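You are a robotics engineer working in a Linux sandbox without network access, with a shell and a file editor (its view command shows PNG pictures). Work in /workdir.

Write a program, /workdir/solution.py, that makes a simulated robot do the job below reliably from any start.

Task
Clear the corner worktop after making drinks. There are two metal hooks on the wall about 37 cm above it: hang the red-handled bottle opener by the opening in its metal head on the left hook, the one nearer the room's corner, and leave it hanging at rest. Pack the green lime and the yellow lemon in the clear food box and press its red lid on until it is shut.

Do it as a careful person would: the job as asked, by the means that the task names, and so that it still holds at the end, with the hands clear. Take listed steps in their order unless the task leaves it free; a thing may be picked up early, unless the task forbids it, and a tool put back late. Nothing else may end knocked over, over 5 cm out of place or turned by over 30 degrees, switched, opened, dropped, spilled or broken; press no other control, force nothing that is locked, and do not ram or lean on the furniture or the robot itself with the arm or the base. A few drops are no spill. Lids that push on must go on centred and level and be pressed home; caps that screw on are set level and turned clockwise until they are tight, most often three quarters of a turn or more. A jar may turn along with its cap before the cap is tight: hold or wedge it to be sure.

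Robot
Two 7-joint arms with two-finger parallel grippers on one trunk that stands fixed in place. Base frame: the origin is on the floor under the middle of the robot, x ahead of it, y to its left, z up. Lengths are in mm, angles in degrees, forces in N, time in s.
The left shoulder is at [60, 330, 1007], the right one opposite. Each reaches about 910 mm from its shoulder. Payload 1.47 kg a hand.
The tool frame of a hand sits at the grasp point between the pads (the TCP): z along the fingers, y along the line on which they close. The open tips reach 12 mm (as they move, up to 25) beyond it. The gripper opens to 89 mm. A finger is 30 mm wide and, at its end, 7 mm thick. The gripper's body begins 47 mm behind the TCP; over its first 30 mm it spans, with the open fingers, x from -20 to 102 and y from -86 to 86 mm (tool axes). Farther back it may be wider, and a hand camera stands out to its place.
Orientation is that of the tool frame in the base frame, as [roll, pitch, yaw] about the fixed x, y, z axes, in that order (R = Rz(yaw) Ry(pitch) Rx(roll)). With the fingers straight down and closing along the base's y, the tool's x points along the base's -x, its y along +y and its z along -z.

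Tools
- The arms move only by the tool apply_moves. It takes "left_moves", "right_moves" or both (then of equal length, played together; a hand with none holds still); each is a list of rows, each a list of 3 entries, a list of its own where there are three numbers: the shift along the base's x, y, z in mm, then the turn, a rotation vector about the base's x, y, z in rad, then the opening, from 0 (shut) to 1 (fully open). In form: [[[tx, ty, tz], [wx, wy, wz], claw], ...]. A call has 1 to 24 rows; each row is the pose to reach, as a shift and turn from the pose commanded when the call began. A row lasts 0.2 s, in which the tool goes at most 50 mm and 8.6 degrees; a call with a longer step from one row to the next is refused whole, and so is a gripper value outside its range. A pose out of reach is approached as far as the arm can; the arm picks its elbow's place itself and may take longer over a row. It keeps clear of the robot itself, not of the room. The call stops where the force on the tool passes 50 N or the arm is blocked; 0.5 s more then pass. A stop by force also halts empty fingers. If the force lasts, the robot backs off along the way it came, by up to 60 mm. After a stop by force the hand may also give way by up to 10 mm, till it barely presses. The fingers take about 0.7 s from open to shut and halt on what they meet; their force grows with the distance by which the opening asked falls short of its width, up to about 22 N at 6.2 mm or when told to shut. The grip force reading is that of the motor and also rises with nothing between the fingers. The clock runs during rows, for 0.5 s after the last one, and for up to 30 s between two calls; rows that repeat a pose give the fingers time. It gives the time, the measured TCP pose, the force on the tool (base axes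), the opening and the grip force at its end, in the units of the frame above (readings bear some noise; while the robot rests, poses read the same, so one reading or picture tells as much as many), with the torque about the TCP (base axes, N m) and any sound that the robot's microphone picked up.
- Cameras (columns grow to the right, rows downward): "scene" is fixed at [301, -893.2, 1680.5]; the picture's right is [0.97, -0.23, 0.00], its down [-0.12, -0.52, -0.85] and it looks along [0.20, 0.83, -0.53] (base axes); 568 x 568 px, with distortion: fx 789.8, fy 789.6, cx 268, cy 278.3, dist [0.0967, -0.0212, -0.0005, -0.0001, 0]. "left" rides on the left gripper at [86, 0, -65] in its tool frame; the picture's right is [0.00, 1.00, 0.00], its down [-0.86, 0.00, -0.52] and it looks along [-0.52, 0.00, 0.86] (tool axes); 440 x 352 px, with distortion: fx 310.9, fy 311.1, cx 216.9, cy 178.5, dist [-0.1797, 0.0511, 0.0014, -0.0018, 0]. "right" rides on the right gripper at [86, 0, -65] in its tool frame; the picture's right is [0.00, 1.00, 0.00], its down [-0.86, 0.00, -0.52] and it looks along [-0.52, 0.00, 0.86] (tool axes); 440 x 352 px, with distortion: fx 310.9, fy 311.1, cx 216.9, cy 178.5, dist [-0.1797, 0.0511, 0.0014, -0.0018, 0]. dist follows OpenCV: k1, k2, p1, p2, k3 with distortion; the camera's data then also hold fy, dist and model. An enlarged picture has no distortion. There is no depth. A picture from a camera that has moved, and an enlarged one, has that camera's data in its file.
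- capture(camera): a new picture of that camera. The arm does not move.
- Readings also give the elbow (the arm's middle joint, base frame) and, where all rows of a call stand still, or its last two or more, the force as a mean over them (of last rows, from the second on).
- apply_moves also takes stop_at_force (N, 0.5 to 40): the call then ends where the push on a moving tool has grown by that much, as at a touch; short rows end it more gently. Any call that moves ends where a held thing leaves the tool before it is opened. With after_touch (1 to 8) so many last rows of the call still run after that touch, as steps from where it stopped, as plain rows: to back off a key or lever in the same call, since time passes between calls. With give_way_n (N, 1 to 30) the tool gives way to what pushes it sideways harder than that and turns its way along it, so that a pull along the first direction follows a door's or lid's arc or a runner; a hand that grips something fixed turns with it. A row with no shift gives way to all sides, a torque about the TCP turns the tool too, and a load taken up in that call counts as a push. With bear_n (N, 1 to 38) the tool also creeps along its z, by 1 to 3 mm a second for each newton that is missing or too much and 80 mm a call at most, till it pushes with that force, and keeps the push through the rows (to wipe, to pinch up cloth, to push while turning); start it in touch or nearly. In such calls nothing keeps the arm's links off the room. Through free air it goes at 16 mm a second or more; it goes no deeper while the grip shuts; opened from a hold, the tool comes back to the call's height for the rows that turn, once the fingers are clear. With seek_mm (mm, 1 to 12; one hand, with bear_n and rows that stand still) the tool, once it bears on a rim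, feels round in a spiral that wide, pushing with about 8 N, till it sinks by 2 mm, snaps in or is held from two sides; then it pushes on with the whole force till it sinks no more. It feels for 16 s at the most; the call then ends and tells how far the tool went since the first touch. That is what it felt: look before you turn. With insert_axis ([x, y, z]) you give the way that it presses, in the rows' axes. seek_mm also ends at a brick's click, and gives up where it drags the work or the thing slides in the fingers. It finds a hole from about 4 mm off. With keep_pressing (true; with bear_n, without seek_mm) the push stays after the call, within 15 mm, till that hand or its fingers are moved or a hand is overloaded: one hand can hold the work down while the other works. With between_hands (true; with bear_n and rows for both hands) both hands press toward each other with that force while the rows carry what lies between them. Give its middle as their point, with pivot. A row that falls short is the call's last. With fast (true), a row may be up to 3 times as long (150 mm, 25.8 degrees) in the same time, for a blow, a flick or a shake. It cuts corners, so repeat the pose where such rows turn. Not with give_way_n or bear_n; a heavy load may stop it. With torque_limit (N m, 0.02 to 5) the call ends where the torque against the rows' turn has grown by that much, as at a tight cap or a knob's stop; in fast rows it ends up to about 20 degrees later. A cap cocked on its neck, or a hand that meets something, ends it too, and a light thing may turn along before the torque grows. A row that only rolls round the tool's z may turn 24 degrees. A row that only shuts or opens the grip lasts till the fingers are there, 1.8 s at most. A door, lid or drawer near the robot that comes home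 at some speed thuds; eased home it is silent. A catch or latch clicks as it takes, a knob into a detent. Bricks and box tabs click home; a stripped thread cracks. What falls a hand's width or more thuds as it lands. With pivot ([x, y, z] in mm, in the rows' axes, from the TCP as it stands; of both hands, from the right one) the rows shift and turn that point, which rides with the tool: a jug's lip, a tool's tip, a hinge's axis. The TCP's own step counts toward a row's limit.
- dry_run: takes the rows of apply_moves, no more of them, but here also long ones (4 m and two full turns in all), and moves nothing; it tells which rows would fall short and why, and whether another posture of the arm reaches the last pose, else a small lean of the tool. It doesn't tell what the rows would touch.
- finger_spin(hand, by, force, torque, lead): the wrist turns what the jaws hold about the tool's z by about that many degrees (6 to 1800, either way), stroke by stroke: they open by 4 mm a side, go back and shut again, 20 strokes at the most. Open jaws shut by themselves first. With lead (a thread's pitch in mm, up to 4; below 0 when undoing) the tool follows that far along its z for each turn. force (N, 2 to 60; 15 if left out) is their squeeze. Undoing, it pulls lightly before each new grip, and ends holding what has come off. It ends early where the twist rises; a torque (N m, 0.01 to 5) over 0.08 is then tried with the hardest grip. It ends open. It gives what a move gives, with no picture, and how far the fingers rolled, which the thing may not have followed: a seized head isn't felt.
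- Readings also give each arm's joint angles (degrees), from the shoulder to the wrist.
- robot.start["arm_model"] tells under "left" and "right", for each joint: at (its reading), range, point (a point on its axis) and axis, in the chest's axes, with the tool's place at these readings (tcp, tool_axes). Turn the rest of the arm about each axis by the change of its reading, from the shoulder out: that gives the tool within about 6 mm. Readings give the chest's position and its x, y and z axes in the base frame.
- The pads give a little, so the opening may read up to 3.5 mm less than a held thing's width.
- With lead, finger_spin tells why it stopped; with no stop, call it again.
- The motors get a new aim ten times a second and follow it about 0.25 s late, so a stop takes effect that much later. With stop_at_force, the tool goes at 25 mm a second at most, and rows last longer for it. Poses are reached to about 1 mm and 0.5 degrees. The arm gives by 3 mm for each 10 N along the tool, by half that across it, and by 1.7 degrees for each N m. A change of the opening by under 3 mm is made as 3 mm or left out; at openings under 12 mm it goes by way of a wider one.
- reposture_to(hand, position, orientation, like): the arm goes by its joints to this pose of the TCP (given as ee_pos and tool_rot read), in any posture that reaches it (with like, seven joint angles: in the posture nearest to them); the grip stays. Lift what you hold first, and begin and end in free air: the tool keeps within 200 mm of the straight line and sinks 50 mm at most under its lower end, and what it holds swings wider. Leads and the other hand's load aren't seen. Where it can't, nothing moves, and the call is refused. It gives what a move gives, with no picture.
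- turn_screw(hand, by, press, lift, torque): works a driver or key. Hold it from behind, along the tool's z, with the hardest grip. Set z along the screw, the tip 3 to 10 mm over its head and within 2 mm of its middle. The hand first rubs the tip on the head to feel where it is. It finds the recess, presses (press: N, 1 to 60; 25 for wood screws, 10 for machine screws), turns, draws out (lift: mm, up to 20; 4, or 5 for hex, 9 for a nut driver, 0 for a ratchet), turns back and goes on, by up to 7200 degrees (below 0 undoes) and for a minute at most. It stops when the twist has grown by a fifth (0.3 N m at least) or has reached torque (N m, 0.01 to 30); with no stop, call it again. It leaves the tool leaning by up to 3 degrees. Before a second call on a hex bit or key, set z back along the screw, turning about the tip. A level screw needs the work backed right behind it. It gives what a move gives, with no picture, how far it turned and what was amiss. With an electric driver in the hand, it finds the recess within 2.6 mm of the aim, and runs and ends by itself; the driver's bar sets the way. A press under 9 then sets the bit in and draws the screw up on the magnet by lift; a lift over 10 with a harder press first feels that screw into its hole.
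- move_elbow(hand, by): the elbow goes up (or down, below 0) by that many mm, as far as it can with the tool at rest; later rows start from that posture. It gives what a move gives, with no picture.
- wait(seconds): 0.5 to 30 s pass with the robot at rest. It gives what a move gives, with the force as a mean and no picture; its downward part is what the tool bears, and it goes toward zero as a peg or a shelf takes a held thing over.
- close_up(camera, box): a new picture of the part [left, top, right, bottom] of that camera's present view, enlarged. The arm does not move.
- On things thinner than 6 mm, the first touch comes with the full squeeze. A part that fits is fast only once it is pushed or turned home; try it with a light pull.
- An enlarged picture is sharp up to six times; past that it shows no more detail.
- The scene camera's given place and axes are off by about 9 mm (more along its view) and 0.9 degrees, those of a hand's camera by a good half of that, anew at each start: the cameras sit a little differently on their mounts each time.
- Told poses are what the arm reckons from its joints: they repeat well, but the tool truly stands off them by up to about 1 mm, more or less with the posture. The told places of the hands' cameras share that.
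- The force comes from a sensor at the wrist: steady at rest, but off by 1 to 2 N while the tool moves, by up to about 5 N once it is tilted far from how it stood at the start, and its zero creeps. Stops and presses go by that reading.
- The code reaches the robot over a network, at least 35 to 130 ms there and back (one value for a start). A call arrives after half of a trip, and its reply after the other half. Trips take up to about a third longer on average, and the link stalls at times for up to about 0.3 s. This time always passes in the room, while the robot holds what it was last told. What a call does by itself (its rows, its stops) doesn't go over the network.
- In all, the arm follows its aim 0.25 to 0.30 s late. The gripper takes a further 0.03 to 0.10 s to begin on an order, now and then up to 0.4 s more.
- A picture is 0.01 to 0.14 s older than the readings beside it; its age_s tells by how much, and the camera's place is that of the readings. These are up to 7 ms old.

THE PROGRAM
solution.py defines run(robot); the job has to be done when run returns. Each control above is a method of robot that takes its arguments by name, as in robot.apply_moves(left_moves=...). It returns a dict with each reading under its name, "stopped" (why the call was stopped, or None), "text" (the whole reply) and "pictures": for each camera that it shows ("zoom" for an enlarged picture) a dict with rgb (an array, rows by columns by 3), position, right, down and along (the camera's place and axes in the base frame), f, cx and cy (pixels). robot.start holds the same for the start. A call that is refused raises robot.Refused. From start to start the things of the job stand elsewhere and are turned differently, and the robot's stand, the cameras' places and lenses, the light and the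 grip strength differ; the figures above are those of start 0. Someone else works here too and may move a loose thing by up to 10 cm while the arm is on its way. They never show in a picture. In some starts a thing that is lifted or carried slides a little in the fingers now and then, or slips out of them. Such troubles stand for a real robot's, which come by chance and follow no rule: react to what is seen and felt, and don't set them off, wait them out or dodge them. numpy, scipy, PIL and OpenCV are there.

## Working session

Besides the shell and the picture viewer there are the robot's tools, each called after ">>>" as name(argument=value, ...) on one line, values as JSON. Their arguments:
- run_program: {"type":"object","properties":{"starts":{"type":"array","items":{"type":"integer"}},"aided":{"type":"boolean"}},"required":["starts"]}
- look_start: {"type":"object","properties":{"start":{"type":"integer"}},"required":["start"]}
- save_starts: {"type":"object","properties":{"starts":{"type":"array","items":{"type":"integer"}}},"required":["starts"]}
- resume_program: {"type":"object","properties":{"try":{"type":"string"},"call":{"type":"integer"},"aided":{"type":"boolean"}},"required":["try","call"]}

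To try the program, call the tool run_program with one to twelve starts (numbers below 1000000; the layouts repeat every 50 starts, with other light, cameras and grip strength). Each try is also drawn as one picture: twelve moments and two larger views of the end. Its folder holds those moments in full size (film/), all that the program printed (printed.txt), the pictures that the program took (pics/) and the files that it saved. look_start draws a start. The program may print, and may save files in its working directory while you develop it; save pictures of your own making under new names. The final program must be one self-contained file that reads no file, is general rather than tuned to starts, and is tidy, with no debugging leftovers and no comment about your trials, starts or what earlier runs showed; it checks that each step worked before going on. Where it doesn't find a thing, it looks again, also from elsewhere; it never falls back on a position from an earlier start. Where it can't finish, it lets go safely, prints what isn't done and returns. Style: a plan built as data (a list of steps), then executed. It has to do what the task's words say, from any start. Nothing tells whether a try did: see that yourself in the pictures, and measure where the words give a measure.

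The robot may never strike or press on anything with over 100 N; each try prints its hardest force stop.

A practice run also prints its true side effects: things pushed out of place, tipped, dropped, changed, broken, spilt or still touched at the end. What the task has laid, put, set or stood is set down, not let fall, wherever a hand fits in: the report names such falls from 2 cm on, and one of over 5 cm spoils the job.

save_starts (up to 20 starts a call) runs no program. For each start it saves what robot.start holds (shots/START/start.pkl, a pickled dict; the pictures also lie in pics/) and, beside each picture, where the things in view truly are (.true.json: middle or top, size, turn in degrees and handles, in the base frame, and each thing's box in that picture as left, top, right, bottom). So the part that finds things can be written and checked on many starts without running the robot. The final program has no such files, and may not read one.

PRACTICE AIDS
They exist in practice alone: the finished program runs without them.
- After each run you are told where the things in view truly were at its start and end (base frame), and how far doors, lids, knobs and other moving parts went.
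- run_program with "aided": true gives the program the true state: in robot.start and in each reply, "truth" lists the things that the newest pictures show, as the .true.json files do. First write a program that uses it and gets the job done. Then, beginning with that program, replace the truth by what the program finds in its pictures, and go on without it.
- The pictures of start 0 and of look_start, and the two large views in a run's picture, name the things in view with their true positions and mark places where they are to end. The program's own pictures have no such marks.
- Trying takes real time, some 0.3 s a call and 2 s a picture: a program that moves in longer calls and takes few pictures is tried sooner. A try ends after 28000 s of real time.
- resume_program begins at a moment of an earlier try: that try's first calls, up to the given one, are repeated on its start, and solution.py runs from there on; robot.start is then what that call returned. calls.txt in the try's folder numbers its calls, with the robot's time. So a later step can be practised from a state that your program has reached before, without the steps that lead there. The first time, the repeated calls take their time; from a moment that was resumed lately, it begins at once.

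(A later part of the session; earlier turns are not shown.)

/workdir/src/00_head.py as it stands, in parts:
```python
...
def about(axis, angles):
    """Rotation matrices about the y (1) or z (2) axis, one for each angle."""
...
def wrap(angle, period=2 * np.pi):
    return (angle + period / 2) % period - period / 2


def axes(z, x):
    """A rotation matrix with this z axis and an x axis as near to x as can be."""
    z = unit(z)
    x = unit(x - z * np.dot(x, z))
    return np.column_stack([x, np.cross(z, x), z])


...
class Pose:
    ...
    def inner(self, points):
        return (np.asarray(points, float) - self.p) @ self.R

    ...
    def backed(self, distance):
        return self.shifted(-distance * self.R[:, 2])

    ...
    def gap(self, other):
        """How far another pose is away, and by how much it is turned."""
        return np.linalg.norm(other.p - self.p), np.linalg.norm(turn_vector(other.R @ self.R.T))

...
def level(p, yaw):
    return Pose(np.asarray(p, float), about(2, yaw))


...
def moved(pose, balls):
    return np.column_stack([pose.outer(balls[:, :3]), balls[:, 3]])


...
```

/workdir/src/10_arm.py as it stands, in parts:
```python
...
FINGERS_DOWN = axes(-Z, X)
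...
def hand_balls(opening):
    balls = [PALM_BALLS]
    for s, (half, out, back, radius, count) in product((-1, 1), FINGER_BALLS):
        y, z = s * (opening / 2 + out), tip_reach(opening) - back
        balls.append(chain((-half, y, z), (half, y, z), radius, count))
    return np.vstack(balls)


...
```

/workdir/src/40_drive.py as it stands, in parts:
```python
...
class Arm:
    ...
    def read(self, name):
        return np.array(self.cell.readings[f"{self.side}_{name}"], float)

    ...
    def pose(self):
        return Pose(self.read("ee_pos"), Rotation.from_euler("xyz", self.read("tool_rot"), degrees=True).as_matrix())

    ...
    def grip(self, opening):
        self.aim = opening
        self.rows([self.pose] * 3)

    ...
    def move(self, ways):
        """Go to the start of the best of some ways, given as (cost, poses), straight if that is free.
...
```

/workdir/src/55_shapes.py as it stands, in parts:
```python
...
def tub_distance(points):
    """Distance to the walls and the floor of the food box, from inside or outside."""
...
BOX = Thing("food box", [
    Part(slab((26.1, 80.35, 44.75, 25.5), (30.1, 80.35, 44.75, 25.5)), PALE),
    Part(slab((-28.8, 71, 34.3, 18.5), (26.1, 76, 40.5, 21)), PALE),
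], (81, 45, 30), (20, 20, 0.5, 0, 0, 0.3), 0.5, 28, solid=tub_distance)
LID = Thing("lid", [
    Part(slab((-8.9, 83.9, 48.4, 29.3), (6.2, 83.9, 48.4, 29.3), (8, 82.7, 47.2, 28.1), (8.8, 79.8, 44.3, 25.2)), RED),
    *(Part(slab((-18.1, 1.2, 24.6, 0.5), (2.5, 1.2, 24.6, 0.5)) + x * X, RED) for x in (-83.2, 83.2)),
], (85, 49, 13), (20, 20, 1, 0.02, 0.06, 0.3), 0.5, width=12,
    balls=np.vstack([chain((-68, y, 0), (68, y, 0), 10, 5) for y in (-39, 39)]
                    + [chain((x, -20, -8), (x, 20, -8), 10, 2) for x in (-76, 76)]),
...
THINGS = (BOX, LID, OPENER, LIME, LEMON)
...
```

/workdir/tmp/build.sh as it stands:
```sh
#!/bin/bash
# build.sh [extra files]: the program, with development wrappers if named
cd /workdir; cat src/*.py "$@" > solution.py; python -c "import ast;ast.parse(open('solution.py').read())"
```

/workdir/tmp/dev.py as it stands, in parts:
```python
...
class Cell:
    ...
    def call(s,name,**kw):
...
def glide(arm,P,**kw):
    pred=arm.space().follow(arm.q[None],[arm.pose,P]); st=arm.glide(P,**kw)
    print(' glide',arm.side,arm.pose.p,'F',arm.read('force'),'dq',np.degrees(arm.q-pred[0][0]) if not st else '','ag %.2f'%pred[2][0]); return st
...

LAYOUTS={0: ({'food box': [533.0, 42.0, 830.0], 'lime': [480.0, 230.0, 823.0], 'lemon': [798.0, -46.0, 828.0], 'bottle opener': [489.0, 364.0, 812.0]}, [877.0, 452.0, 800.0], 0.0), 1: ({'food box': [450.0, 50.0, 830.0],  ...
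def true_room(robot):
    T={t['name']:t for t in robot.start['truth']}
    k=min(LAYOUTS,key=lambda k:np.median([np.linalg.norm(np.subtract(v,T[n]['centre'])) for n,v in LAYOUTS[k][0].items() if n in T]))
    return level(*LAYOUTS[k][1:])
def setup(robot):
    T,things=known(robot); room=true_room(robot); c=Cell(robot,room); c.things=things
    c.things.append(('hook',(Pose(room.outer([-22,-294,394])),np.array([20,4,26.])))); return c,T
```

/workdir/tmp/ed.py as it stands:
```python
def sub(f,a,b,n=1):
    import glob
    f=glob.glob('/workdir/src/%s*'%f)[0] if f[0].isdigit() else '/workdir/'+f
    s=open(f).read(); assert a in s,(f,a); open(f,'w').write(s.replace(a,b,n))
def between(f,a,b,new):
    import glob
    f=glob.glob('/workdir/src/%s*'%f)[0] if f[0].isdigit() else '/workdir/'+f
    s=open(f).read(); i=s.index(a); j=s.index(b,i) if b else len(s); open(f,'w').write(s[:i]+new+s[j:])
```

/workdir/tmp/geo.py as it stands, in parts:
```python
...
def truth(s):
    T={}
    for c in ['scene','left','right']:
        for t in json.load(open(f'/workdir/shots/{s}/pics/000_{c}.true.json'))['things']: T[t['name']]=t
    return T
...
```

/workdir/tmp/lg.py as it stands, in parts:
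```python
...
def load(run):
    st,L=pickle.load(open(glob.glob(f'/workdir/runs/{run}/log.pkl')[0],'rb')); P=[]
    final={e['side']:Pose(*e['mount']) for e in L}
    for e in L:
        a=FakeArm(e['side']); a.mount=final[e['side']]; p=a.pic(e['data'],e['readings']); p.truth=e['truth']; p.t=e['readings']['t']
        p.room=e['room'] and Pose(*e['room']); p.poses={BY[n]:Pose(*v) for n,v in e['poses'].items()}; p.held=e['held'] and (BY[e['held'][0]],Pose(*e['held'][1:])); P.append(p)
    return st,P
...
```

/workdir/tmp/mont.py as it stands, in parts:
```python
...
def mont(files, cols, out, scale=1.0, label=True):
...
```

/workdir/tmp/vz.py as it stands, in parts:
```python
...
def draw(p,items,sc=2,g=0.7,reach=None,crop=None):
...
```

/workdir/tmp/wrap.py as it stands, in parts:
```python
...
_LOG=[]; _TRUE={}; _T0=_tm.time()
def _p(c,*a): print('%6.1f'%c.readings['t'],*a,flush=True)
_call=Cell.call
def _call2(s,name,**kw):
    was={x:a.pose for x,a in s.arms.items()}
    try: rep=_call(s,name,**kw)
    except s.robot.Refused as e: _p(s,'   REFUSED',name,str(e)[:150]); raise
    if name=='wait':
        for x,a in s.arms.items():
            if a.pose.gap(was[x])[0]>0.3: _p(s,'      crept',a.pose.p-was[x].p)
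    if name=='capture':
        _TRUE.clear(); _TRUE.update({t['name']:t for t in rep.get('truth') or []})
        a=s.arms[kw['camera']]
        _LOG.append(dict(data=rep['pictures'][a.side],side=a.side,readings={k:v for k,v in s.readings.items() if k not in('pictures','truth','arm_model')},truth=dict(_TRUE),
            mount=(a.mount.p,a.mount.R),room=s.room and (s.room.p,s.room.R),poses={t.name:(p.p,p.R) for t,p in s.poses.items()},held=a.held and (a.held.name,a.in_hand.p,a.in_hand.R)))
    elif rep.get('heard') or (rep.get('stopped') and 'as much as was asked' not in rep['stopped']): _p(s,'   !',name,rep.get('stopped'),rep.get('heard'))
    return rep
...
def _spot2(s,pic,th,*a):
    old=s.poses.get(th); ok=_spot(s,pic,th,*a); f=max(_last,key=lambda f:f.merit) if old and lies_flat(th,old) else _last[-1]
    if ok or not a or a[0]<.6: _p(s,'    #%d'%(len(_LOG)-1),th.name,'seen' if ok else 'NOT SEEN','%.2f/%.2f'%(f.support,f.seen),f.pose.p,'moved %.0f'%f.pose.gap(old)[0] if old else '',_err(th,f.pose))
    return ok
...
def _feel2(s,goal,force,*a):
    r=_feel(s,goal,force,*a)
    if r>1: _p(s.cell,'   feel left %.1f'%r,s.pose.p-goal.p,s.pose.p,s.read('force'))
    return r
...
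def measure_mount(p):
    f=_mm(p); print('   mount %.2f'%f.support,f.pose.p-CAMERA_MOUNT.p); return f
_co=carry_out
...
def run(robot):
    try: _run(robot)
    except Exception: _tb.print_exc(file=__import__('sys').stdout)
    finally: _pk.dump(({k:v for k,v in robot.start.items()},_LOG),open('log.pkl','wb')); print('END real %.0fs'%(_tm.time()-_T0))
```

>>> run_program(starts=[0,1,7,13], aided=true)

```text
start 0: the program ran to its end; ended at 629 s after 413 calls; force stops 0; side effects: none; picture: runs/026_start0/film.png
truly, at the start (base frame, mm): bottle opener middle [489.0, 364.0, 812.0], turned -20.0 degrees; lime middle [480.0, 230.0, 823.0], turned 0.0 degrees; food box middle [533.0, 42.0, 830.0], turned 36.0 degrees; lemon middle [798.0, -46.0, 828.0], turned -97.0 degrees; light switch middle [455.0, 440.0, 1236.0], turned to 6.0 degrees (shut -6.0, open 6.0)
truly, at the end (base frame, mm): bottle opener middle [851.0, 158.0, 1108.0], turned 175.0 degrees; lime middle [499.0, 11.0, 827.0], turned 74.0 degrees; food box middle [529.0, 37.0, 830.0], turned 33.0 degrees; lemon middle [548.0, 52.0, 833.0], turned -21.0 degrees; light switch middle [455.0, 440.0, 1236.0], turned to 6.0 degrees (shut -6.0, open 6.0)
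truly, parts that move: light switch turns from -6 (shut) to 6 (open) degrees: 6 at the start, 6 to 6 on the way, 6 at the end; left pan cupboard door turns from 0 (shut) to 88 (open) degrees: 0 at the start, 0 to 0 on the way, 0 at the end
30.1] [179.8   0.1   0.5] w 12.0 err [ 1.  -0.6 -0.6] 0°
 524.1     #41 in hand 0.98 [-12.1 -42.5  30. ] [179.5  -0.1   0.7] w 12.0 err [ 1.1 -0.3 -0.2] 0°
 524.1     #41 food box seen 1.00/0.71 [528.2  38.7 829.8] moved 2 err [ 0.2  0.7 -0.2] -0°
 524.1     #41 lemon seen 0.71/0.91 [549.4  52.  831.8] moved 7 err [ 1.4 -1.  -1.2] 10°
 527.3       crept [-0.2  0.3  0.3]
 527.3     #42 in hand 0.77 [-12.1 -42.5  29.9] [179.3  -0.1   0.5] w 12.0 err [ 0.7  0.2 -0.3] 0°
 527.3     #42 food box seen 0.90/0.44 [528.   38.7 829.9] moved 0 err [ 0.   0.7 -0.1] -0°
 534.0    feel left 14.7 [ 0.   0.2 14.7] [561.3   9.3 899.2] [-0.1  0.2  0. ]
 537.5       crept [ 0.  -0.3 -0.2]
 537.5     #43 in hand 0.76 [-12.1 -42.6  30. ] [179.1  -0.1   0.5] w 12.0 err [0.7 0.5 0.3] -0°
 537.5     #43 food box seen 0.90/0.45 [528.4  38.8 829.9] moved 0 err [ 0.4  0.8 -0.1] -0°
 544.1    feel left 14.6 [-0.1 -0.1 14.6] [561.6   8.9 899. ] [0.1 0.  0. ]
 547.6     #44 in hand 0.76 [-12.1 -42.5  30.1] [179.   -0.1   0.5] w 12.0 err [ 1.1  0.2 -0.2] -0°
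 547.6     #44 food box seen 0.90/0.45 [528.3  38.7 829.8] moved 0 err [ 0.3  0.7 -0.2] -0°
 554.2    feel left 14.3 [ 0.3  0.2 14.3] [563.1   9.9 898.8] [-0.3  0.   0.2]
 557.5       crept [ 0.1 -0.4  0. ]
 557.5     #45 in hand 0.76 [-12.1 -42.5  30.1] [178.8  -0.1   0.5] w 12.0 err [0.8 0.3 0.1] -0°
 557.5     #45 food box seen 0.91/0.44 [528.2  38.6 829.9] moved 0 err [ 0.2  0.6 -0.1] -0°
 560.2    feel left 1.2 [ 0.6 -0.8 -0.6] [560.8   7.1 914.7] [-0.2  0.2 -0.6]
 563.0    feel left 24.3 [ 0.2 -0.1 24.3] [560.4   7.8 908.6] [-0.2 -0.1  0.1]
 566.1       crept [ 0.1 -0.4 -0.1]
 566.1     #46 in hand 0.76 [-12.1 -42.6  30.1] [178.9  -0.1   0.4] w 12.0 err [ 0.3 -0.3 -0.2] 0°
 566.1     #46 food box seen 0.91/0.44 [528.4  38.8 829.9] moved 0 err [ 0.4  0.8 -0.1] -0°
 572.7    feel left 14.8 [ 0.1 -0.1 14.8] [561.   10.1 899.1] [-0.3  0.3  0.5]
 576.0       crept [ 0.  -0.4  0. ]
 576.0     #47 in hand 0.76 [-12.1 -42.5  30.3] [179.   -0.1   0.3] w 12.0 err [0.7 0.1 0.2] -0°
 576.0     #47 food box seen 0.90/0.44 [528.2  38.7 829.8] moved 0 err [ 0.2  0.7 -0.2] -0°
 583.5    feel left 6.3 [0.3 0.3 6.3] [562.6   8.  890.9] [-0.3  0.3  0.4]
 596.3       crept [ 0.4 -0.7  0. ]
 596.3 STEP press the lid shut (real 489s)
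 606.9    feel left 6.6 [0.5 0.9 6.5] [528.7  39.6 889.7] [-0.5  0.3  0.6]
 612.1    ! apply_moves None snap
 618.1       crept [ 0.   0.4 -0.5]
 618.1 STEP withdraw the hands (real 510s)
END real 518s

start 1: the program ran to its end; ended at 1106 s after 772 calls; force stops 0; side effects: none; picture: runs/026_start1/film.png
truly, at the start (base frame, mm): bottle opener middle [685.0, 155.0, 812.0], turned 93.0 degrees; left corner hook top [853.0, 158.0, 1172.0], turned -90.0 degrees; lime middle [555.0, 146.0, 823.0], turned -179.0 degrees; food box middle [450.0, 50.0, 830.0], turned -6.0 degrees; lemon middle [647.0, -40.0, 828.0], turned -96.0 degrees; light switch middle [455.0, 440.0, 1236.0], turned to 6.0 degrees (shut -6.0, open 6.0)
truly, at the end (base frame, mm): bottle opener middle [853.0, 159.0, 1109.0], turned -6.0 degrees; left corner hook top [853.0, 158.0, 1172.0], turned -90.0 degrees; lime middle [416.0, 57.0, 827.0], turned -145.0 degrees; food box middle [450.0, 48.0, 830.0], turned -12.0 degrees; lemon middle [474.0, 41.0, 832.0], turned 36.0 degrees; light switch middle [455.0, 440.0, 1236.0], turned to 6.0 degrees (shut -6.0, open 6.0)
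truly, parts that move: light switch turns from -6 (shut) to 6 (open) degrees: 6 at the start, 6 to 6 on the way, 6 at the end
N 0.00/0.00 [415.2  55.7 827. ] moved 0 err [-0.8 -1.3  0. ] -8°
1029.1     #101 lemon NOT SEEN 0.57/0.28 [483.4  32.2 832. ] moved 13 err [ 9.4 -8.8 -0. ] 16°
1029.1     #101 lid NOT SEEN 0.43/0.22 [471.9 135.3 813. ]  err [ 10.9  28.3 -29. ] -3°
1034.6       crept [ 0.2 -0.4 -0.6]
1034.6     #102 food box seen 0.63/1.00 [452.2  49.1 830.1] moved 1 err [2.2 1.1 0.1] 1°
1034.6     #102 lime NOT SEEN 0.56/1.00 [416.9  57.  827. ] moved 2 err [ 0.9  0.  -0. ] 5°
1034.6     #102 lemon NOT SEEN 0.52/1.00 [478.8  44.2 831.7] moved 2 err [ 4.8  3.2 -0.3] -4°
1034.6     #102 lid NOT SEEN 0.39/1.00 [461.8 103.2 812.9]  err [  0.8  -3.8 -29.1] 1°
1044.7       crept [-0.3  0.5  0.1]
1044.7     #103 food box NOT SEEN 0.00/0.00 [452.2  49.1 830. ] moved 0 err [2.2 1.1 0. ] 1°
1044.7     #103 lime NOT SEEN 0.00/0.00 [415.2  55.7 827. ] moved 0 err [-0.8 -1.3  0. ] -8°
1044.7     #103 lemon NOT SEEN 0.00/0.00 [477.2  43.8 832. ] moved 0 err [3.2 2.8 0. ] -6°
1044.7     #103 lid NOT SEEN 0.00/0.00 [884.4 449.7 813. ]  err [423.4 342.7 -29. ] 11°
1051.4       crept [-0.2  0.6 -0.2]
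1051.4     #104 food box NOT SEEN 0.08/1.00 [809.1  51.2 830. ] moved 357 err [359.1   3.2  -0. ] -80°
1051.4     #104 lime NOT SEEN 0.00/0.00 [415.2  55.7 827. ] moved 0 err [-0.8 -1.3  0. ] -8°
1051.4     #104 lemon NOT SEEN 0.00/0.00 [477.2  43.8 832. ] moved 0 err [3.2 2.8 0. ] -6°
1051.4     #104 lid NOT SEEN 0.00/0.00 [884.4 449.7 813. ]  err [423.4 342.7 -29. ] 11°
1065.9       crept [-0.2 -0.4  0.8]
1065.9     #105 food box NOT SEEN 0.57/0.52 [307.2 266.8 830.2] moved 262 err [-142.8  218.8    0.2] -78°
1065.9     #105 lime NOT SEEN 0.00/0.00 [415.2  55.7 827. ] moved 0 err [-0.8 -1.3  0. ] -8°
1065.9     #105 lemon NOT SEEN 0.33/0.87 [478.6  41.7 832. ] moved 2 err [ 4.6  0.7 -0. ] -9°
1065.9     #105 lid NOT SEEN 0.55/0.79 [465.7  92.  812.9]  err [  4.7 -15.  -29.1] 1°
1080.5       crept [0.4 0.3 0.2]
1080.5     #106 food box NOT SEEN 0.09/1.00 [ 345.  -261.9  830. ] moved 329 err [-105.  -309.9    0. ] -81°
1080.5     #106 lime NOT SEEN 0.00/0.00 [415.2  55.7 827. ] moved 0 err [-0.8 -1.3  0. ] -8°
1080.5     #106 lemon NOT SEEN 0.00/0.00 [477.2  43.8 832. ] moved 0 err [3.2 2.8 0. ] -6°
1080.5     #106 lid NOT SEEN 0.00/0.00 [884.4 449.7 813. ]  err [423.4 342.7 -29. ] 11°
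Setback: the lid is nowhere to be seen.
1086.3       crept [-0.1 -0.5 -0.1]
Not done: put the lid on.
Not done: press the lid shut.
1086.3 STEP withdraw the hands (real 950s)
END real 968s

start 7: the program ran to its end; ended at 597 s after 382 calls; force stops 0; side effects: food box was dropped, not set down; picture: runs/026_start7/film.png
truly, at the start (base frame, mm): bottle opener middle [848.0, 226.0, 812.0], turned -63.0 degrees; left corner hook top [903.0, 158.0, 1172.0], turned -90.0 degrees; lime middle [657.0, 216.0, 823.0], turned 96.0 degrees; food box middle [485.0, 17.0, 830.0], turned 4.0 degrees; lemon middle [765.0, -81.0, 828.0], turned 178.0 degrees; light switch middle [505.0, 440.0, 1236.0], turned to 6.0 degrees (shut -6.0, open 6.0)
truly, at the end (base frame, mm): bottle opener middle [848.0, 226.0, 812.0], turned -63.0 degrees; left corner hook top [903.0, 158.0, 1172.0], turned -90.0 degrees; lime middle [477.0, -39.0, 826.0], turned 55.0 degrees; food box middle [474.0, 6.0, 830.0], turned -96.0 degrees; lemon middle [480.0, 28.0, 834.0], turned -142.0 degrees; light switch middle [505.0, 440.0, 1236.0], turned to 6.0 degrees (shut -6.0, open 6.0)
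truly, parts that move: light switch turns from -6 (shut) to 6 (open) degrees: 6 at the start, 6 to 6 on the way, 6 at the end; right pan cupboard door turns from 0 (shut) to 100 (open) degrees: 0 at the start, 0 to 0 on the way, 0 at the end
92], 65.5) 1.0s
 482.4       crept [-0.4  0.  -0.3]
 482.4     #40 food box seen 1.00/0.77 [473.6   6.2 829.3] moved 1 err [-0.4  0.2 -0.7] -0°
 482.4     #40 lemon seen 0.99/1.00 [478.5  27.7 830.7] moved 3 err [-1.5 -0.3 -3.3] 3°
 487.0       crept [ 0.   0.4 -0.2]
 487.0     #41 food box seen 1.00/0.63 [473.3   6.4 828.6] moved 1 err [-0.7  0.4 -1.4] 0°
 487.0     #41 lemon seen 1.00/1.00 [477.9  27.7 830. ] moved 2 err [-2.1 -0.3 -4. ] 1°
 491.7    feel left 36.8 [ 0.8 -0.9 36.8] [478.7  26.8 879.9] [0.2 0.8 0.5]
Setback: the fingers do not get round the lemon.
 498.0     #42 food box seen 0.98/1.00 [473.2   6.  829.7] moved 0 err [-0.8 -0.  -0.3] 0°
 498.0     #42 lemon seen 0.84/1.00 [478.   26.7 829.8] moved 2 err [-2.  -1.3 -4.2] -1°
 498.0     #42 lime seen 0.62/1.00 [478.1 -39.4 827. ] moved 3 err [ 1.1 -0.4  1. ] 19°
 498.0 STEP put the lid on (real 389s)
 498.0   grasp lid ('right', [0.04, -0.01, -1.0], 34) 0.1s
 519.1       crept [ 0.2  0.6 -0.4]
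 519.1     #43 food box seen 0.88/0.48 [476.    4.4 830. ] moved 3 err [ 2.  -1.6  0. ] -0°
 519.1     #43 lid seen 0.96/0.95 [ 560.2 -130.8  814.8] moved 1 err [ 1.2 -0.8  1.8] -0°
 524.0       crept [-0.1  0.2  0.4]
 524.0     #44 lid seen 0.97/0.91 [ 559.9 -130.8  813.8] moved 1 err [ 0.9 -0.8  0.8] -0°
 530.8    feel left 5.3 [-0.7 -0.1  5.3] [ 569.6 -173.5  843.2] [ 0.1 -0.1  0.7]
 535.9       crept [-0.1 -0.1 -0.3]
 535.9     #45 in hand 0.97 [-11.1 -42.2  30.2] [179.5   0.    0. ] w 12.0 err [ 0.8 -0.7 -0.6] -0°
 543.4       crept [ 0.2 -0.4  0. ]
 543.4     #46 in hand 0.99 [-11.2 -42.5  30.6] [180.   -0.    0.2] w 12.0 err [ 0.5  0.2 -1.5] 0°
 543.4     #46 food box seen 1.00/0.71 [473.3   6.5 829.9] moved 3 err [-0.7  0.5 -0.1] -0°
 543.4     #46 lime seen 0.72/1.00 [478.1 -40.  826.7] moved 4 err [ 1.1 -1.   0.7] 16°
 543.4     #46 lemon seen 0.81/0.93 [477.9  25.2 828.1] moved 6 err [-2.1 -2.8 -5.9] 1°
 546.6       crept [-0.4  0.3  0.1]
 546.6     #47 in hand 0.79 [-11.1 -42.7  30.1] [179.1   0.    0.3] w 12.0 err [ 0.3  0.  -0.5] -0°
 546.6     #47 food box seen 1.00/0.41 [473.7   6.9 829.9] moved 1 err [-0.3  0.9 -0.1] -0°
 555.2    feel left 6.1 [0.1 0.2 6.1] [517.9  13.5 890.6] [-0.7  0.1  1.5]
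 568.4       crept [-0.7 -0.2 -0.6]
 568.4 STEP press the lid shut (real 452s)
 577.9    feel left 6.4 [0.  0.7 6.3] [473.7   7.6 889.5] [0.3 0.5 1.4]
 585.7    ! apply_moves None snap
 590.9       crept [ 0.5 -0.2 -0.2]
 590.9 STEP withdraw the hands (real 476s)
END real 482s

start 13: the program ran to its end; ended at 817 s after 560 calls; force stops 0; side effects: none; picture: runs/026_start13/film.png
truly, at the start (base frame, mm): bottle opener middle [691.0, 384.0, 812.0], turned 83.0 degrees; left corner hook top [753.0, 258.0, 1172.0], turned -90.0 degrees; lime middle [385.0, 468.0, 823.0], turned -93.0 degrees; food box middle [526.0, 240.0, 830.0], turned 29.0 degrees; lemon middle [698.0, 112.0, 828.0], turned 2.0 degrees; lid middle [409.0, -30.0, 813.0], turned 0.0 degrees
truly, at the end (base frame, mm): bottle opener middle [752.0, 257.0, 1108.0], turned -160.0 degrees; left corner hook top [753.0, 258.0, 1172.0], turned -90.0 degrees; lime middle [558.0, 251.0, 827.0], turned -101.0 degrees; food box middle [524.0, 235.0, 830.0], turned 28.0 degrees; lemon middle [498.0, 223.0, 836.0], turned -28.0 degrees; light switch middle [355.0, 540.0, 1236.0], turned to 6.0 degrees (shut -6.0, open 6.0)
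truly, parts that move: light switch turns from -6 (shut) to 6 (open) degrees: 6 at the start, 6 to 6 on the way, 6 at the end
/1.00 [558.7 250.4 826.2] moved 2 err [ 0.7 -0.6 -0.8] -11°
 750.0     #77 lid NOT SEEN 0.43/0.96 [465.8 184.  813.2]  err [ 31.8 -11.  -35.8] -5°
 754.0       crept [-0.2 -0.3 -0.3]
 754.0     #78 food box seen 0.69/1.00 [523.2 237.  830.7] moved 2 err [-0.8  2.   0.7] 0°
 754.0     #78 lime seen 0.95/1.00 [558.6 251.3 826.2] moved 1 err [ 0.6  0.3 -0.8] -5°
 754.0     #78 lid NOT SEEN 0.48/0.83 [449.4 172.6 812.3]  err [ 15.4 -22.4 -36.7] -11°
 759.8       crept [-0.2  0.4  0.1]
 759.8     #79 food box NOT SEEN 0.43/0.65 [523.7 232.8 830.1] moved 4 err [-0.3 -2.2  0.1] 0°
 759.8     #79 lime seen 0.76/0.73 [559.2 247.9 826.7] moved 3 err [ 1.2 -3.1 -0.3] -11°
 759.8     #79 lid NOT SEEN 0.47/0.76 [449.7 220.7 813. ]  err [ 15.7  25.7 -36. ] 15°
 765.4       crept [ 0.5  0.3 -0.1]
 765.4     #80 food box NOT SEEN 0.49/0.61 [521.2 237.4 830. ] moved 2 err [-2.8  2.4 -0. ] 0°
 765.4     #80 lime seen 0.73/0.58 [565.5 256.8 827. ] moved 11 err [ 7.5  5.8 -0. ] -80°
 765.4     #80 lid NOT SEEN 0.32/1.00 [443.1 195.7 813.3]  err [  9.1   0.7 -35.7] 2°
 772.7       crept [-0.5 -0.3 -0.3]
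 772.7     #81 food box seen 0.99/0.48 [524.5 236.5 830.4] moved 1 err [0.5 1.5 0.4] -0°
 772.7     #81 lime seen 1.00/1.00 [559.3 249.8 826.3] moved 9 err [ 1.3 -1.2 -0.7] -11°
 772.7     #81 lid NOT SEEN 0.00/0.00 [781.9 552.7 813. ]  err [347.9 357.7 -36. ] 1°
 778.6       crept [-0.3  0.1 -0.3]
 778.6     #82 food box seen 1.00/0.48 [524.9 233.4 830.1] moved 3 err [ 0.9 -1.6  0.1] 0°
 778.6     #82 lime seen 1.00/1.00 [559.5 248.1 826.1] moved 2 err [ 1.5 -2.9 -0.9] -7°
 778.6     #82 lid NOT SEEN 0.00/0.00 [781.9 552.7 813. ]  err [347.9 357.7 -36. ] 1°
 789.2       crept [ 0.2 -0.1 -0.2]
 789.2     #83 food box NOT SEEN 0.49/0.68 [522. 237. 830.] moved 5 err [-2.  2.  0.] 0°
 789.2     #83 lime NOT SEEN 0.52/1.00 [554.3 251.8 827. ] moved 6 err [-3.7  0.8 -0. ] -3°
 789.2     #83 lid NOT SEEN 0.48/0.77 [486.4 163.1 813.5]  err [ 52.4 -31.9 -35.5] -10°
 799.8       crept [-0.1 -0.2  0.4]
 799.8     #84 food box NOT SEEN 0.38/0.72 [ 276.7 -137.5  830. ] moved 446 err [-247.3 -372.5    0. ] 62°
 799.8     #84 lime NOT SEEN 0.00/0.00 [559.5 248.1 827. ] moved 0 err [ 1.5 -2.9  0. ] -7°
 799.8     #84 lid NOT SEEN 0.00/0.00 [781.9 552.7 813. ]  err [347.9 357.7 -36. ] 1°
Setback: the lid is nowhere to be seen.
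 806.9       crept [0.1 0.4 0. ]
Not done: put the lid on.
Not done: press the lid shut.
 806.9 STEP withdraw the hands (real 688s)
END real 697s
```

```bash
cd /workdir; for s in 0 1 7 13; do echo "== $s"; grep -v -E ' seen |NOT SEEN|crept|in hand|STEP (find|look|ready|with)|left 1\.' runs/026_start$s/printed.txt | sed -E 's/ +/ /g; s/\(real.*//' | cut -c1-110 | awk '{k=$0; sub(/^ *[0-9.]+ /,"",k); if(k!=p) print; p=k}' | head -42; done
```

```text
== 0
 0.0 room [877.7 449.6 800. ] -0.04
 mount 0.94 [ 1.2 0. -9.9]
 25.1 room [878.6 450.2 800. ] -0.12
 mount 1.00 [ 2.8 -1.7 -0.2]
 60.1 room [878.5 450.3 800. ] -0.16
 112.6 hook [ 871.4 158.4 1222. ] [ -6.3 -291.9 422. ]
 112.6 STEP hang the bottle opener 
 112.6 grasp bottle opener ('left', [0.28, 0.02, -0.96], 43.5) 3.2s
 160.4 travel left True shunned 0 10s [ 37. 27.4 -11.7 44.3 -27.6 97.4 19.9]
 181.4 feel left 3.3 [-0.5 -0.1 3.3] [ 819.1 158.8 1092.1] [ 0.1 -0.1 0.7]
 193.7 STEP pack the lime 
 193.7 grasp lime ('right', [0.03, 0.26, -0.97], 70) 4.0s
 237.0 grasp lime ('right', [0.01, 0.5, -0.87], 70) 2.6s
Setback: the lime does not sit in the hand as it should.
 283.5 feel left 11.4 [-0.1 0.4 11.4] [458.1 162.9 836.1] [-0.4 0.2 0.6]
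 292.8 grasp lime ('right', [0.0, 0.0, -1.0], 70) 1.9s
 312.5 grasp lime ('right', [0.0, 0.0, -1.0], 70) 2.4s
 338.8 grasp lime ('left', [0.0, 0.0, -1.0], 70) 2.3s
 403.4 feel left 3.7 [ 0.2 -0.2 3.7] [502.2 18.1 841. ] [-0.1 0.6 0.5]
 413.6 STEP pack the lemon 
 413.6 grasp lemon ('right', [0.5, 0.04, -0.87], 79.5) 1.2s
 481.5 STEP put the lid on 
 481.5 grasp lid ('left', [0.02, -0.0, -1.0], 34) 0.1s
 513.3 feel left 5.9 [-0.7 -0.3 5.8] [ 519.6 -173.1 843.6] [-0.4 0.2 0.5]
 534.0 feel left 14.7 [ 0. 0.2 14.7] [561.3 9.3 899.2] [-0.1 0.2 0. ]
 544.1 feel left 14.6 [-0.1 -0.1 14.6] [561.6 8.9 899. ] [0.1 0. 0. ]
 554.2 feel left 14.3 [ 0.3 0.2 14.3] [563.1 9.9 898.8] [-0.3 0. 0.2]
 563.0 feel left 24.3 [ 0.2 -0.1 24.3] [560.4 7.8 908.6] [-0.2 -0.1 0.1]
 572.7 feel left 14.8 [ 0.1 -0.1 14.8] [561. 10.1 899.1] [-0.3 0.3 0.5]
 583.5 feel left 6.3 [0.3 0.3 6.3] [562.6 8. 890.9] [-0.3 0.3 0.4]
 596.3 STEP press the lid shut 
 606.9 feel left 6.6 [0.5 0.9 6.5] [528.7 39.6 889.7] [-0.5 0.3 0.6]
 612.1 ! apply_moves None snap
END real 518s
== 1
 0.0 room [868.5 464.4 800. ] 1.37
 mount 0.90 [2.7 0.5 3.1]
 25.9 room [884.6 449.2 800. ] -0.26
 mount 0.99 [-4.5 -4.4 -2.3]
 63.6 room [884.4 449.7 800. ] -0.26
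 116.5 hook [ 872. 159.5 1222.5] [ -11.1 -290.3 422.5]
 116.5 STEP hang the bottle opener 
 116.5 grasp bottle opener ('left', [0.09, 0.27, -0.96], 43.5) 3.1s
 154.6 ! reposture_to stopped (left hand): the held thing left the tool; the commanded pose is now the measure
Setback: the bottle opener slipped out of the hand.
 175.7 grasp bottle opener ('left', [0.17, 0.23, -0.96], 43.5) 2.9s
 259.1 feel left 5.1 [0. 0.1 5.1] [ 814.8 154.9 1093.6] [-0.2 1.8 1.1]
 270.2 STEP pack the lime 
 270.2 grasp lime ('left', [0.0, 0.0, -1.0], 70) 2.1s
 316.4 feel left 3.7 [ 0.3 -0.1 3.7] [412.3 53.2 840.9] [-0.6 -0.2 0.1]
 329.0 STEP pack the lemon 
 329.0 grasp lemon ('right', [0.0, 0.0, -1.0], 79.5) 1.2s
 400.8 STEP put the lid on 
 400.8 grasp lid ('right', [0.05, 0.03, -1.0], 34) 0.3s
 426.5 feel left 5.6 [-0.1 0.4 5.5] [ 519.7 -172.2 843.3] [-0.3 0.4 0.5]
 447.1 feel left 14.2 [-0.3 0.2 14.2] [453.7 5.1 898.7] [0. 0. 0.6]
 457.0 feel left 15.0 [-0.5 0.4 14.9] [453.5 5.3 899.2] [-0.1 -0.2 0.6]
 468.4 feel left 15.0 [-0.1 -0.2 15. ] [452.2 5. 899.2] [0.5 0.3 0.2]
 478.6 feel left 14.4 [ 0.3 0.3 14.4] [454.8 4.9 898.9] [-0.2 0.4 0. ]
Setback: the lid slipped out of the hand.
 483.1 ! apply_moves stopped in row 1 (right hand): the held thing left the tool; the commanded pose is now th
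Setback: the lid is nowhere to be seen.
 600.0 grasp lid ('left', [0.03, -0.0, -1.0], 34) 0.2s
 664.4 grasp lid ('left', [0.07, -0.01, -1.0], 34) 0.2s
Setback: the lid is nowhere to be seen.
 893.3 grasp lid ('left', [0.08, -0.0, -1.0], 34) 0.2s
Setback: the lid is nowhere to be seen.
 994.2 grasp lid ('left', [0.03, -0.0, -1.0], 34) 0.2s
Setback: the lid is nowhere to be seen.
Not done: put the lid on.
Not done: press the lid shut.
END real 968s
== 7
 0.0 room [927.1 449.9 800. ] 0.02
 mount 0.97 [ 6.1 0.3 -3.7]
 31.3 room [933.4 449.8 800. ] -0.78
 mount 1.00 [ 1.2 -2. -0.3]
 56.7 room [933.4 448.7 800. ] -0.79
 94.5 hook [ 921.6 158. 1221.7] [ -7.8 -290.8 421.7]
 94.5 STEP hang the bottle opener 
 94.5 grasp bottle opener None 0.2s
 94.5 grasp bottle opener None 0.1s
Setback: no hand can get at the bottle opener.
 103.9 grasp bottle opener None 0.1s
Setback: no hand can get at the bottle opener.
 125.1 grasp bottle opener None 0.1s
Setback: no hand can get at the bottle opener.
 144.9 grasp bottle opener None 0.1s
Setback: no hand can get at the bottle opener.
 164.8 grasp bottle opener None 0.2s
Setback: no hand can get at the bottle opener.
 184.6 grasp bottle opener None 0.1s
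Setback: no hand can get at the bottle opener.
Not done: hang the bottle opener.
 194.9 STEP pack the lime 
 194.9 grasp lime ('left', [0.0, 0.0, -1.0], 70) 1.6s
 266.6 ! apply_moves None thud
 267.7 STEP pack the lemon 
 267.7 grasp lemon ('right', [0.2, -0.04, -0.98], 79.5) 1.5s
 290.5 feel left 53.3 [-14.5 1.2 51.2] [751.8 -80.4 940.9] [0.2 0.3 0.3]
Setback: something is in the way above the lemon.
 311.6 grasp lemon ('right', [0.21, -0.01, -0.98], 79.5) 1.3s
 328.0 feel left 51.0 [-14.9 2.1 48.8] [751.5 -79.5 938.5] [ 0.3 -0.3 0.9]
Setback: something is in the way above the lemon.
 354.0 grasp lemon ('right', [0.21, -0.01, -0.98], 79.5) 1.3s
Setback: the lemon does not sit in the hand as it should.
 391.2 feel left 12.2 [-0.6 0.8 12.2] [552.2 174.1 840.1] [0.6 0.6 1. ]
 403.8 grasp lemon ('left', [0.0, 0.0, -1.0], 79.5) 1.0s
 474.7 grasp lemon ('left', [0.17, 0.35, -0.92], 65.5) 1.0s
 491.7 feel left 36.8 [ 0.8 -0.9 36.8] [478.7 26.8 879.9] [0.2 0.8 0.5]
Setback: the fingers do not get round the lemon.
 498.0 STEP put the lid on 
 498.0 grasp lid ('right', [0.04, -0.01, -1.0], 34) 0.1s
 530.8 feel left 5.3 [-0.7 -0.1 5.3] [ 569.6 -173.5 843.2] [ 0.1 -0.1 0.7]
 555.2 feel left 6.1 [0.1 0.2 6.1] [517.9 13.5 890.6] [-0.7 0.1 1.5]
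== 13
 0.0 room [781.1 567.3 800. ] 0.47
 mount 0.90 [-0.6 -0.3 1. ]
 36.7 room [779.6 553.7 800. ] 0.60
 mount 1.00 [-10.7 -8. 8.1]
 61.0 room [781.9 552.7 800. ] -0.03
 92.8 hook [ 771.9 255. 1222. ] [ -9.8 -297.7 422. ]
 92.8 STEP hang the bottle opener 
 92.8 grasp bottle opener ('left', [0.24, -0.02, -0.97], 43.5) 2.3s
 126.6 grasp bottle opener ('left', [0.17, 0.23, -0.96], 43.5) 4.6s
 182.3 feel left 2.9 [-0.2 0.1 2.8] [ 716.7 249.8 1091.5] [-0.1 0.5 -0.6]
 193.0 STEP pack the lime 
 193.0 grasp lime ('left', [-0.44, 0.23, -0.87], 70) 3.0s
 225.6 grasp lime ('left', [-0.49, 0.06, -0.87], 70) 1.9s
 272.3 STEP pack the lemon 
 272.3 grasp lemon ('left', [0.21, 0.01, -0.98], 79.5) 1.0s
 320.5 feel left 25.9 [-0.3 0.1 25.9] [499.8 221.6 874.7] [ 0.2 -0.3 -2. ]
Setback: the left arm finds no free way.
 334.6 feel left 7.2 [0.3 0.1 7.2] [585.7 96.5 844. ] [ 0.3 -0.8 -0.8]
 347.1 grasp lemon ('left', [0.0, 0.0, -1.0], 79.5) 1.3s
 410.8 feel left 2.5 [-0.3 -0.2 2.5] [499.7 220.4 847.3] [ 0.5 -1. -0.7]
 424.5 STEP put the lid on 
 424.5 grasp lid ('left', [0.04, -0.03, -1.0], 34) 0.2s
 448.1 feel left 5.6 [-0.2 -0.7 5.6] [418.1 -75. 843.6] [-0.1 -0.7 -0.4]
 457.6 ! apply_moves stopped in row 7 (left hand): the held thing left the tool; the commanded pose is now the
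Setback: the lid slipped out of the hand.
Setback: the lid is nowhere to be seen.
Not done: put the lid on.
Not done: press the lid shut.
END real 697s
```

```bash
cd /workdir; awk '$1>220 && $1<335' runs/026_start7/printed.txt | grep -v crept | sed -E 's/ +/ /g' | cut -c1-130; python tmp/lg.py 026_start7 7,16,17,18,19,20,21,22,23 3 1 0.7
```

```text
 220.2 #19 lime seen 0.95/1.00 [656.6 217.4 820.8] moved 2 err [-0.4 1.4 -2.2] -1°
 230.7 #20 in hand 0.99 [-0.7 0.1 14.8] [179.9 -3.1 -1.3] w 44.9 err [ 0.3 -0.2 -4.8] 1°
 241.1 #21 in hand 0.75 [-1. 0.1 15. ] [179.9 -1.7 -0. ] w 44.9 err [-1.4 0.4 -4.5] -1°
 241.1 #21 food box seen 1.00/0.53 [484.4 17. 829.4] moved 1 err [-0.6 -0. -0.6] -0°
 243.7 #22 in hand 0.72 [-1.3 -0. 15.2] [179.8 1.7 3.2] w 44.9 err [-0.8 0.8 -5. ] -3°
 243.7 #22 food box seen 1.00/0.54 [484.6 17. 829.1] moved 1 err [-0.4 -0. -0.9] -0°
 253.3 feel left 1.5 [ 0.1 -0.2 1.4] [445.3 13.2 838.6] [-0.6 -0.3 0.9]
 266.6 ! apply_moves None thud
 267.7 #23 food box seen 0.98/1.00 [474.7 6.9 829.5] moved 14 err [-0.3 -0.1 -0.5] 0°
 267.7 #23 lime seen 0.78/1.00 [479.5 -38.7 827.4] moved 63 err [ 1.5 -0.7 -0.6] 20°
 267.7 STEP pack the lemon (real 206s)
 267.7 grasp lemon ('right', [0.2, -0.04, -0.98], 79.5) 1.5s
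 289.1 #24 lemon seen 0.98/1.00 [760.6 -81.3 828.8] moved 1 err [-4.4 -0.3 0.8] -1°
 290.5 feel left 53.3 [-14.5 1.2 51.2] [751.8 -80.4 940.9] [0.2 0.3 0.3]
 299.1 #25 food box seen 1.00/1.00 [475. 6.5 829.7] moved 1 err [ 0. -0.5 -0.3] 0°
 299.1 #25 lemon NOT SEEN 0.00/0.00 [760.6 -81.3 828.8] moved 0 err [-4.4 -0.3 0.8] -1°
 311.6 #26 food box NOT SEEN 1.00/0.05 [476.8 7.6 830. ] moved 2 err [ 1.8 0.6 -0. ] -1°
 311.6 #26 lid seen 0.81/0.53 [ 561.1 -129.4 814.3] moved 2 err [2.1 0.6 1.3] -0°
 311.6 #26 lime NOT SEEN 0.00/0.00 [479.5 -38.7 827. ] moved 0 err [ 1.5 -0.7 -1. ] 20°
 311.6 #26 lemon seen 0.97/1.00 [761.7 -80.8 827.7] err [-3.3 0.2 -0.3] -1°
 311.6 grasp lemon ('right', [0.21, -0.01, -0.98], 79.5) 1.3s
 326.6 #27 lemon seen 0.99/1.00 [760.6 -81.3 828.9] moved 2 err [-4.4 -0.3 0.9] -0°
 328.0 feel left 51.0 [-14.9 2.1 48.8] [751.5 -79.5 938.5] [ 0.3 -0.3 0.9]
```

View /workdir/tmp/m1.png

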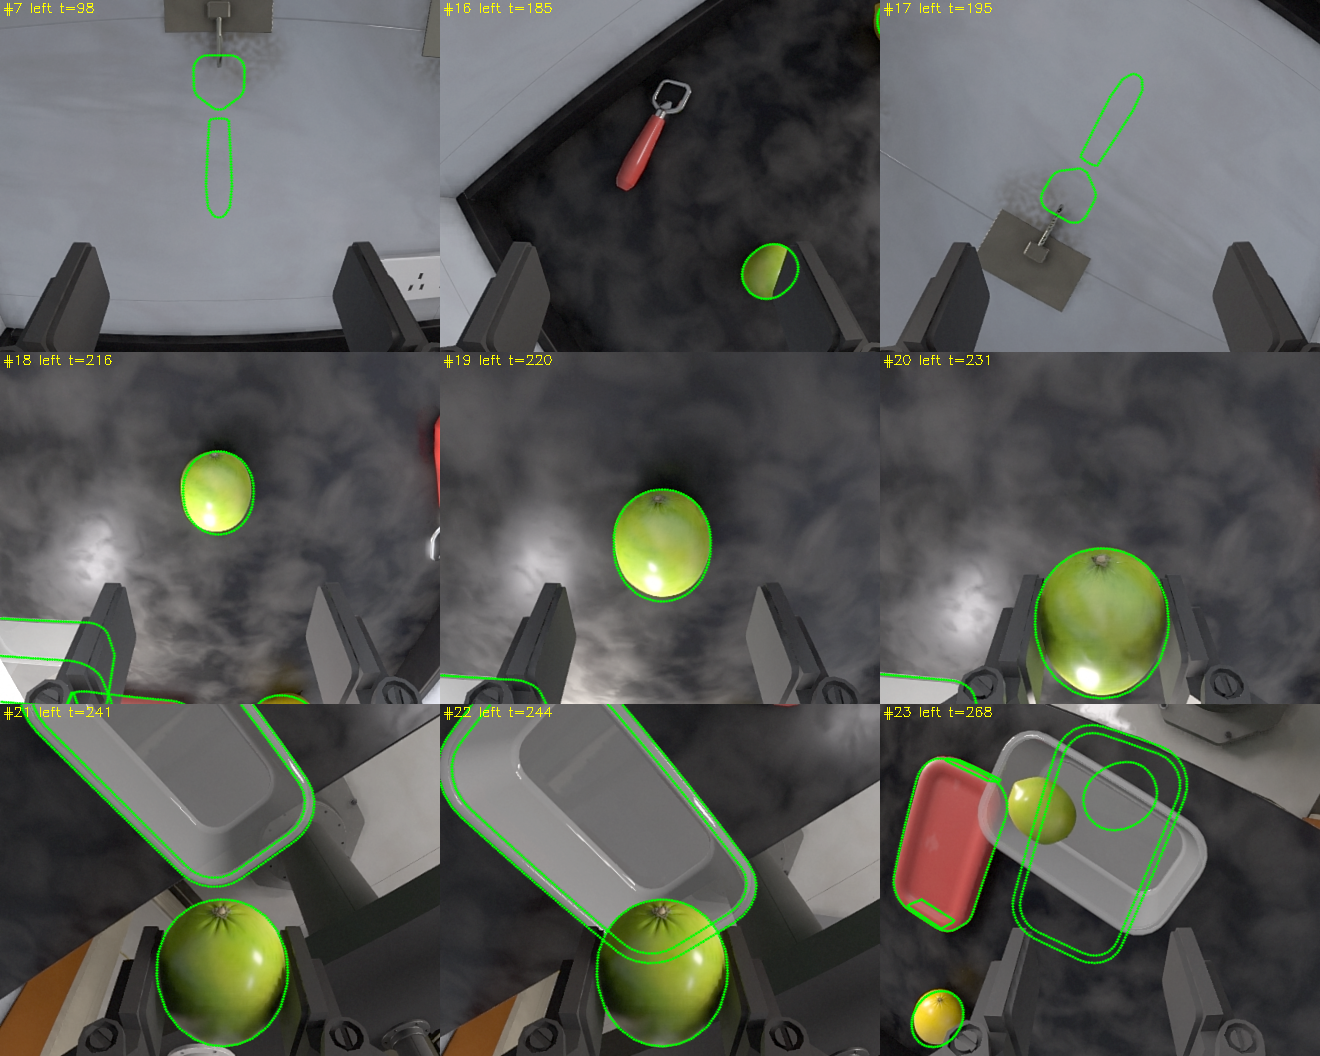

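```bash
cd /workdir; head -3 runs/026_start7/calls.txt | cut -c1-200; awk '{t=$0} /25[0-9]\.[0-9]|26[0-8]\.[0-9]|29[01]\.[0-9]/' runs/026_start7/calls.txt | cut -c1-220 | head -20; ls runs/026_start7/film
```

```text
1 1.4 s apply_moves
2 3.6 s apply_moves
3 5.7 s apply_moves
161 250.3 s apply_moves
162 252.5 s apply_moves
163 253.3 s apply_moves
164 254.8 s apply_moves
165 256.4 s apply_moves
166 258.4 s apply_moves
167 260.6 s apply_moves
168 262.6 s apply_moves
169 264.6 s apply_moves
170 266.6 s apply_moves
171 267.7 s wait
172 267.8 s capture
186 290.5 s apply_moves
187 291.5 s apply_moves
00_0s.png
01_22s.png
02_60s.png
03_83s.png
04_107s.png
05_138s.png
06_198s.png
07_250s.png
08_311s.png
09_388s.png
10_532s.png
11_597s.png
```

```bash
cd /workdir/tmp; cat > t.py <<'E'
from lg import *
ims=[]
for run,t0 in (('026_start1',484),('026_start13',458)):
    st,P=load(run); ids=[i for i,p in enumerate(P) if p.t>t0 and 'lid' in p.truth][:3]
    for i in ids:
        im=draw(P[i],[],1,0.7); cv2.putText(im,'#%d'%i,(3,12),0,0.45,(0,255,255)); ims.append(im)
    print(run,ids,P[ids[0]].truth['lid'],P[ids[0]].truth.get('food box'))
mont(ims,3,'m1.png',1)
E
python t.py; python - <<'E'
from ed import *
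sub('tmp/wrap.py',"def _p(c,*a): print('%6.1f'%c.readings['t'],*a,flush=True)","""import re as _re, builtins as _bi
_F=open('dev.txt','w')
def _w(*a): _F.write(_re.sub(r'(?<=\\S) +',' ',' '.join(map(str,a))).replace('[ ','[')+'\\n'); _F.flush()
def print(*a,**k): _bi.print(*a); _w(*a)
def _p(c,*a): _w('%6.1f'%c.readings['t'],*a)""")
sub('tmp/wrap.py',"print('   mount","_w('   mount")
sub('tmp/wrap.py',"""    if name=='wait':
        for x,a in s.arms.items():
            if a.pose.gap(was[x])[0]>0.3: _p(s,'      crept',a.pose.p-was[x].p)
""","")
sub('tmp/wrap.py',"if r>1: _p","if r>1.6: _p")
sub('tmp/wrap.py',"_tb.print_exc(file=__import__('sys').stdout)","print(_tb.format_exc())")
sub('tmp/wrap.py',"if ok or not a or a[0]<.6:","if ok or (f.seen>.5 and (not a or a[0]<.6)):")
E
cat > exp.py <<'E'

def setup(robot):
    """Experiment set-up from the true state."""
    c=Cell(robot); c.room=true_room(robot); T={t['name']:t for t in robot.start['truth']}
    for th in THINGS:
        if th.name in T: c.poses[th]=level(T[th.name]['centre'],np.radians(T[th.name]['yaw']))
    c.poses.setdefault(LID,c.room@Pose(np.array([-368,-582,13.])))
    return c
def park(c,side):
    a=c.arms[side]; a.move([(0,[Pose(np.array([x,(1 if side=='left' else -1)*y,1300.]),axes(-Z,-X))]) for x,y in ((250,350),(200,280))]); a.rest=a.q
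def peek(c,a,th):
    c.call('capture',camera=a.side); t=_TRUE.get(th.name); return t and (t['centre'],t['yaw'],t['tilt'])
E
python - <<'E'
s=open('/workdir/tmp/dev.py').read(); open('/workdir/tmp/exp.py','a').write(s[s.index('LAYOUTS='):s.index('def setup')])
E
cat > x1.py <<'E'
def _run(robot):
    c=setup(robot); park(c,'right'); a=c.arms['left']
    for ang,tip in ((90,17),(90,45),(60,17),(45,17),(45,22),(37,22),(30,22),(45,35)):
        a.grip(30); B=c.poses[BOX]
        tools=[B@Pose(np.array([0,0,tip-30+23.]),about(2,np.radians(ang-90+k))@FINGERS_DOWN) for k in (0,180)]
        up,tool=a.move([(0,[t.backed(100),t]) for t in tools]); a.glide(tool,10,5); out=[]
        for o in np.arange(42,84,3.1):
            a.grip(o); f=float(a.read('gripper_force')); out.append('%.0f:%.1f/%.0f'%(o,a.width,f))
            if o-a.width>3: break
        w=a.width; pred=next((o for o in np.arange(30,89,.5) if (tub_distance(B.inner(moved(tool,hand_balls(o))[:,:3]))-hand_balls(o)[:,3]).min()<0),99)
        a.grip(30); a.glide(up); t=peek(c,a,BOX); _w(ang,tip,'model',pred,' '.join(out[-5:]),t); c.poses[BOX]=level(t[0],np.radians(t[1]))
E
cd ..; tmp/build.sh tmp/wrap.py tmp/exp.py tmp/x1.py
```

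```text
026_start1 [40, 41, 42] {'name': 'lid', 'centre': [461.0, 107.0, 842.0], 'size': [170.0, 98.0, 17.0], 'yaw': -11.0, 'tilt': 48, 'foot_top_z': [800.0, 884.0]} {'name': 'food box', 'centre': [450.0, 48.0, 830.0], 'size': [162.0, 90.0, 61.0], 'yaw': -12.0, 'tilt': 0, 'foot_top_z': [800.0, 861.0]}
026_start13 [40, 41, 42] {'name': 'lid', 'centre': [434.0, 195.0, 849.0], 'size': [170.0, 98.0, 17.0], 'yaw': -1.0, 'tilt': 30, 'foot_top_z': [794.0, 904.0]} {'name': 'food box', 'centre': [524.0, 235.0, 830.0], 'size': [162.0, 90.0, 61.0], 'yaw': 28.0, 'tilt': 0, 'foot_top_z': [800.0, 861.0]}
```

>>> run_program(starts=[0], aided=true)

```text
start 0: the program ran to its end; ended at 216 s after 134 calls; force stops 0; side effects: none; picture: runs/027_start0/film.png
truly, at the start (base frame, mm): bottle opener middle [489.0, 364.0, 812.0], turned -20.0 degrees; lime middle [480.0, 230.0, 823.0], turned 0.0 degrees; food box middle [533.0, 42.0, 830.0], turned 36.0 degrees; lemon middle [798.0, -46.0, 828.0], turned -97.0 degrees; light switch middle [455.0, 440.0, 1236.0], turned to 6.0 degrees (shut -6.0, open 6.0)
truly, at the end (base frame, mm): bottle opener middle [489.0, 364.0, 812.0], turned -20.0 degrees; lime middle [480.0, 230.0, 823.0], turned 0.0 degrees; food box middle [544.0, 48.0, 830.0], turned 67.0 degrees; lemon middle [798.0, -46.0, 828.0], turned -97.0 degrees; lid middle [509.0, -130.0, 813.0], turned 0.0 degrees
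truly, parts that move: light switch turns from -6 (shut) to 6 (open) degrees: 6 at the start, 6 to 6 on the way, 6 at the end
END real 177s
```

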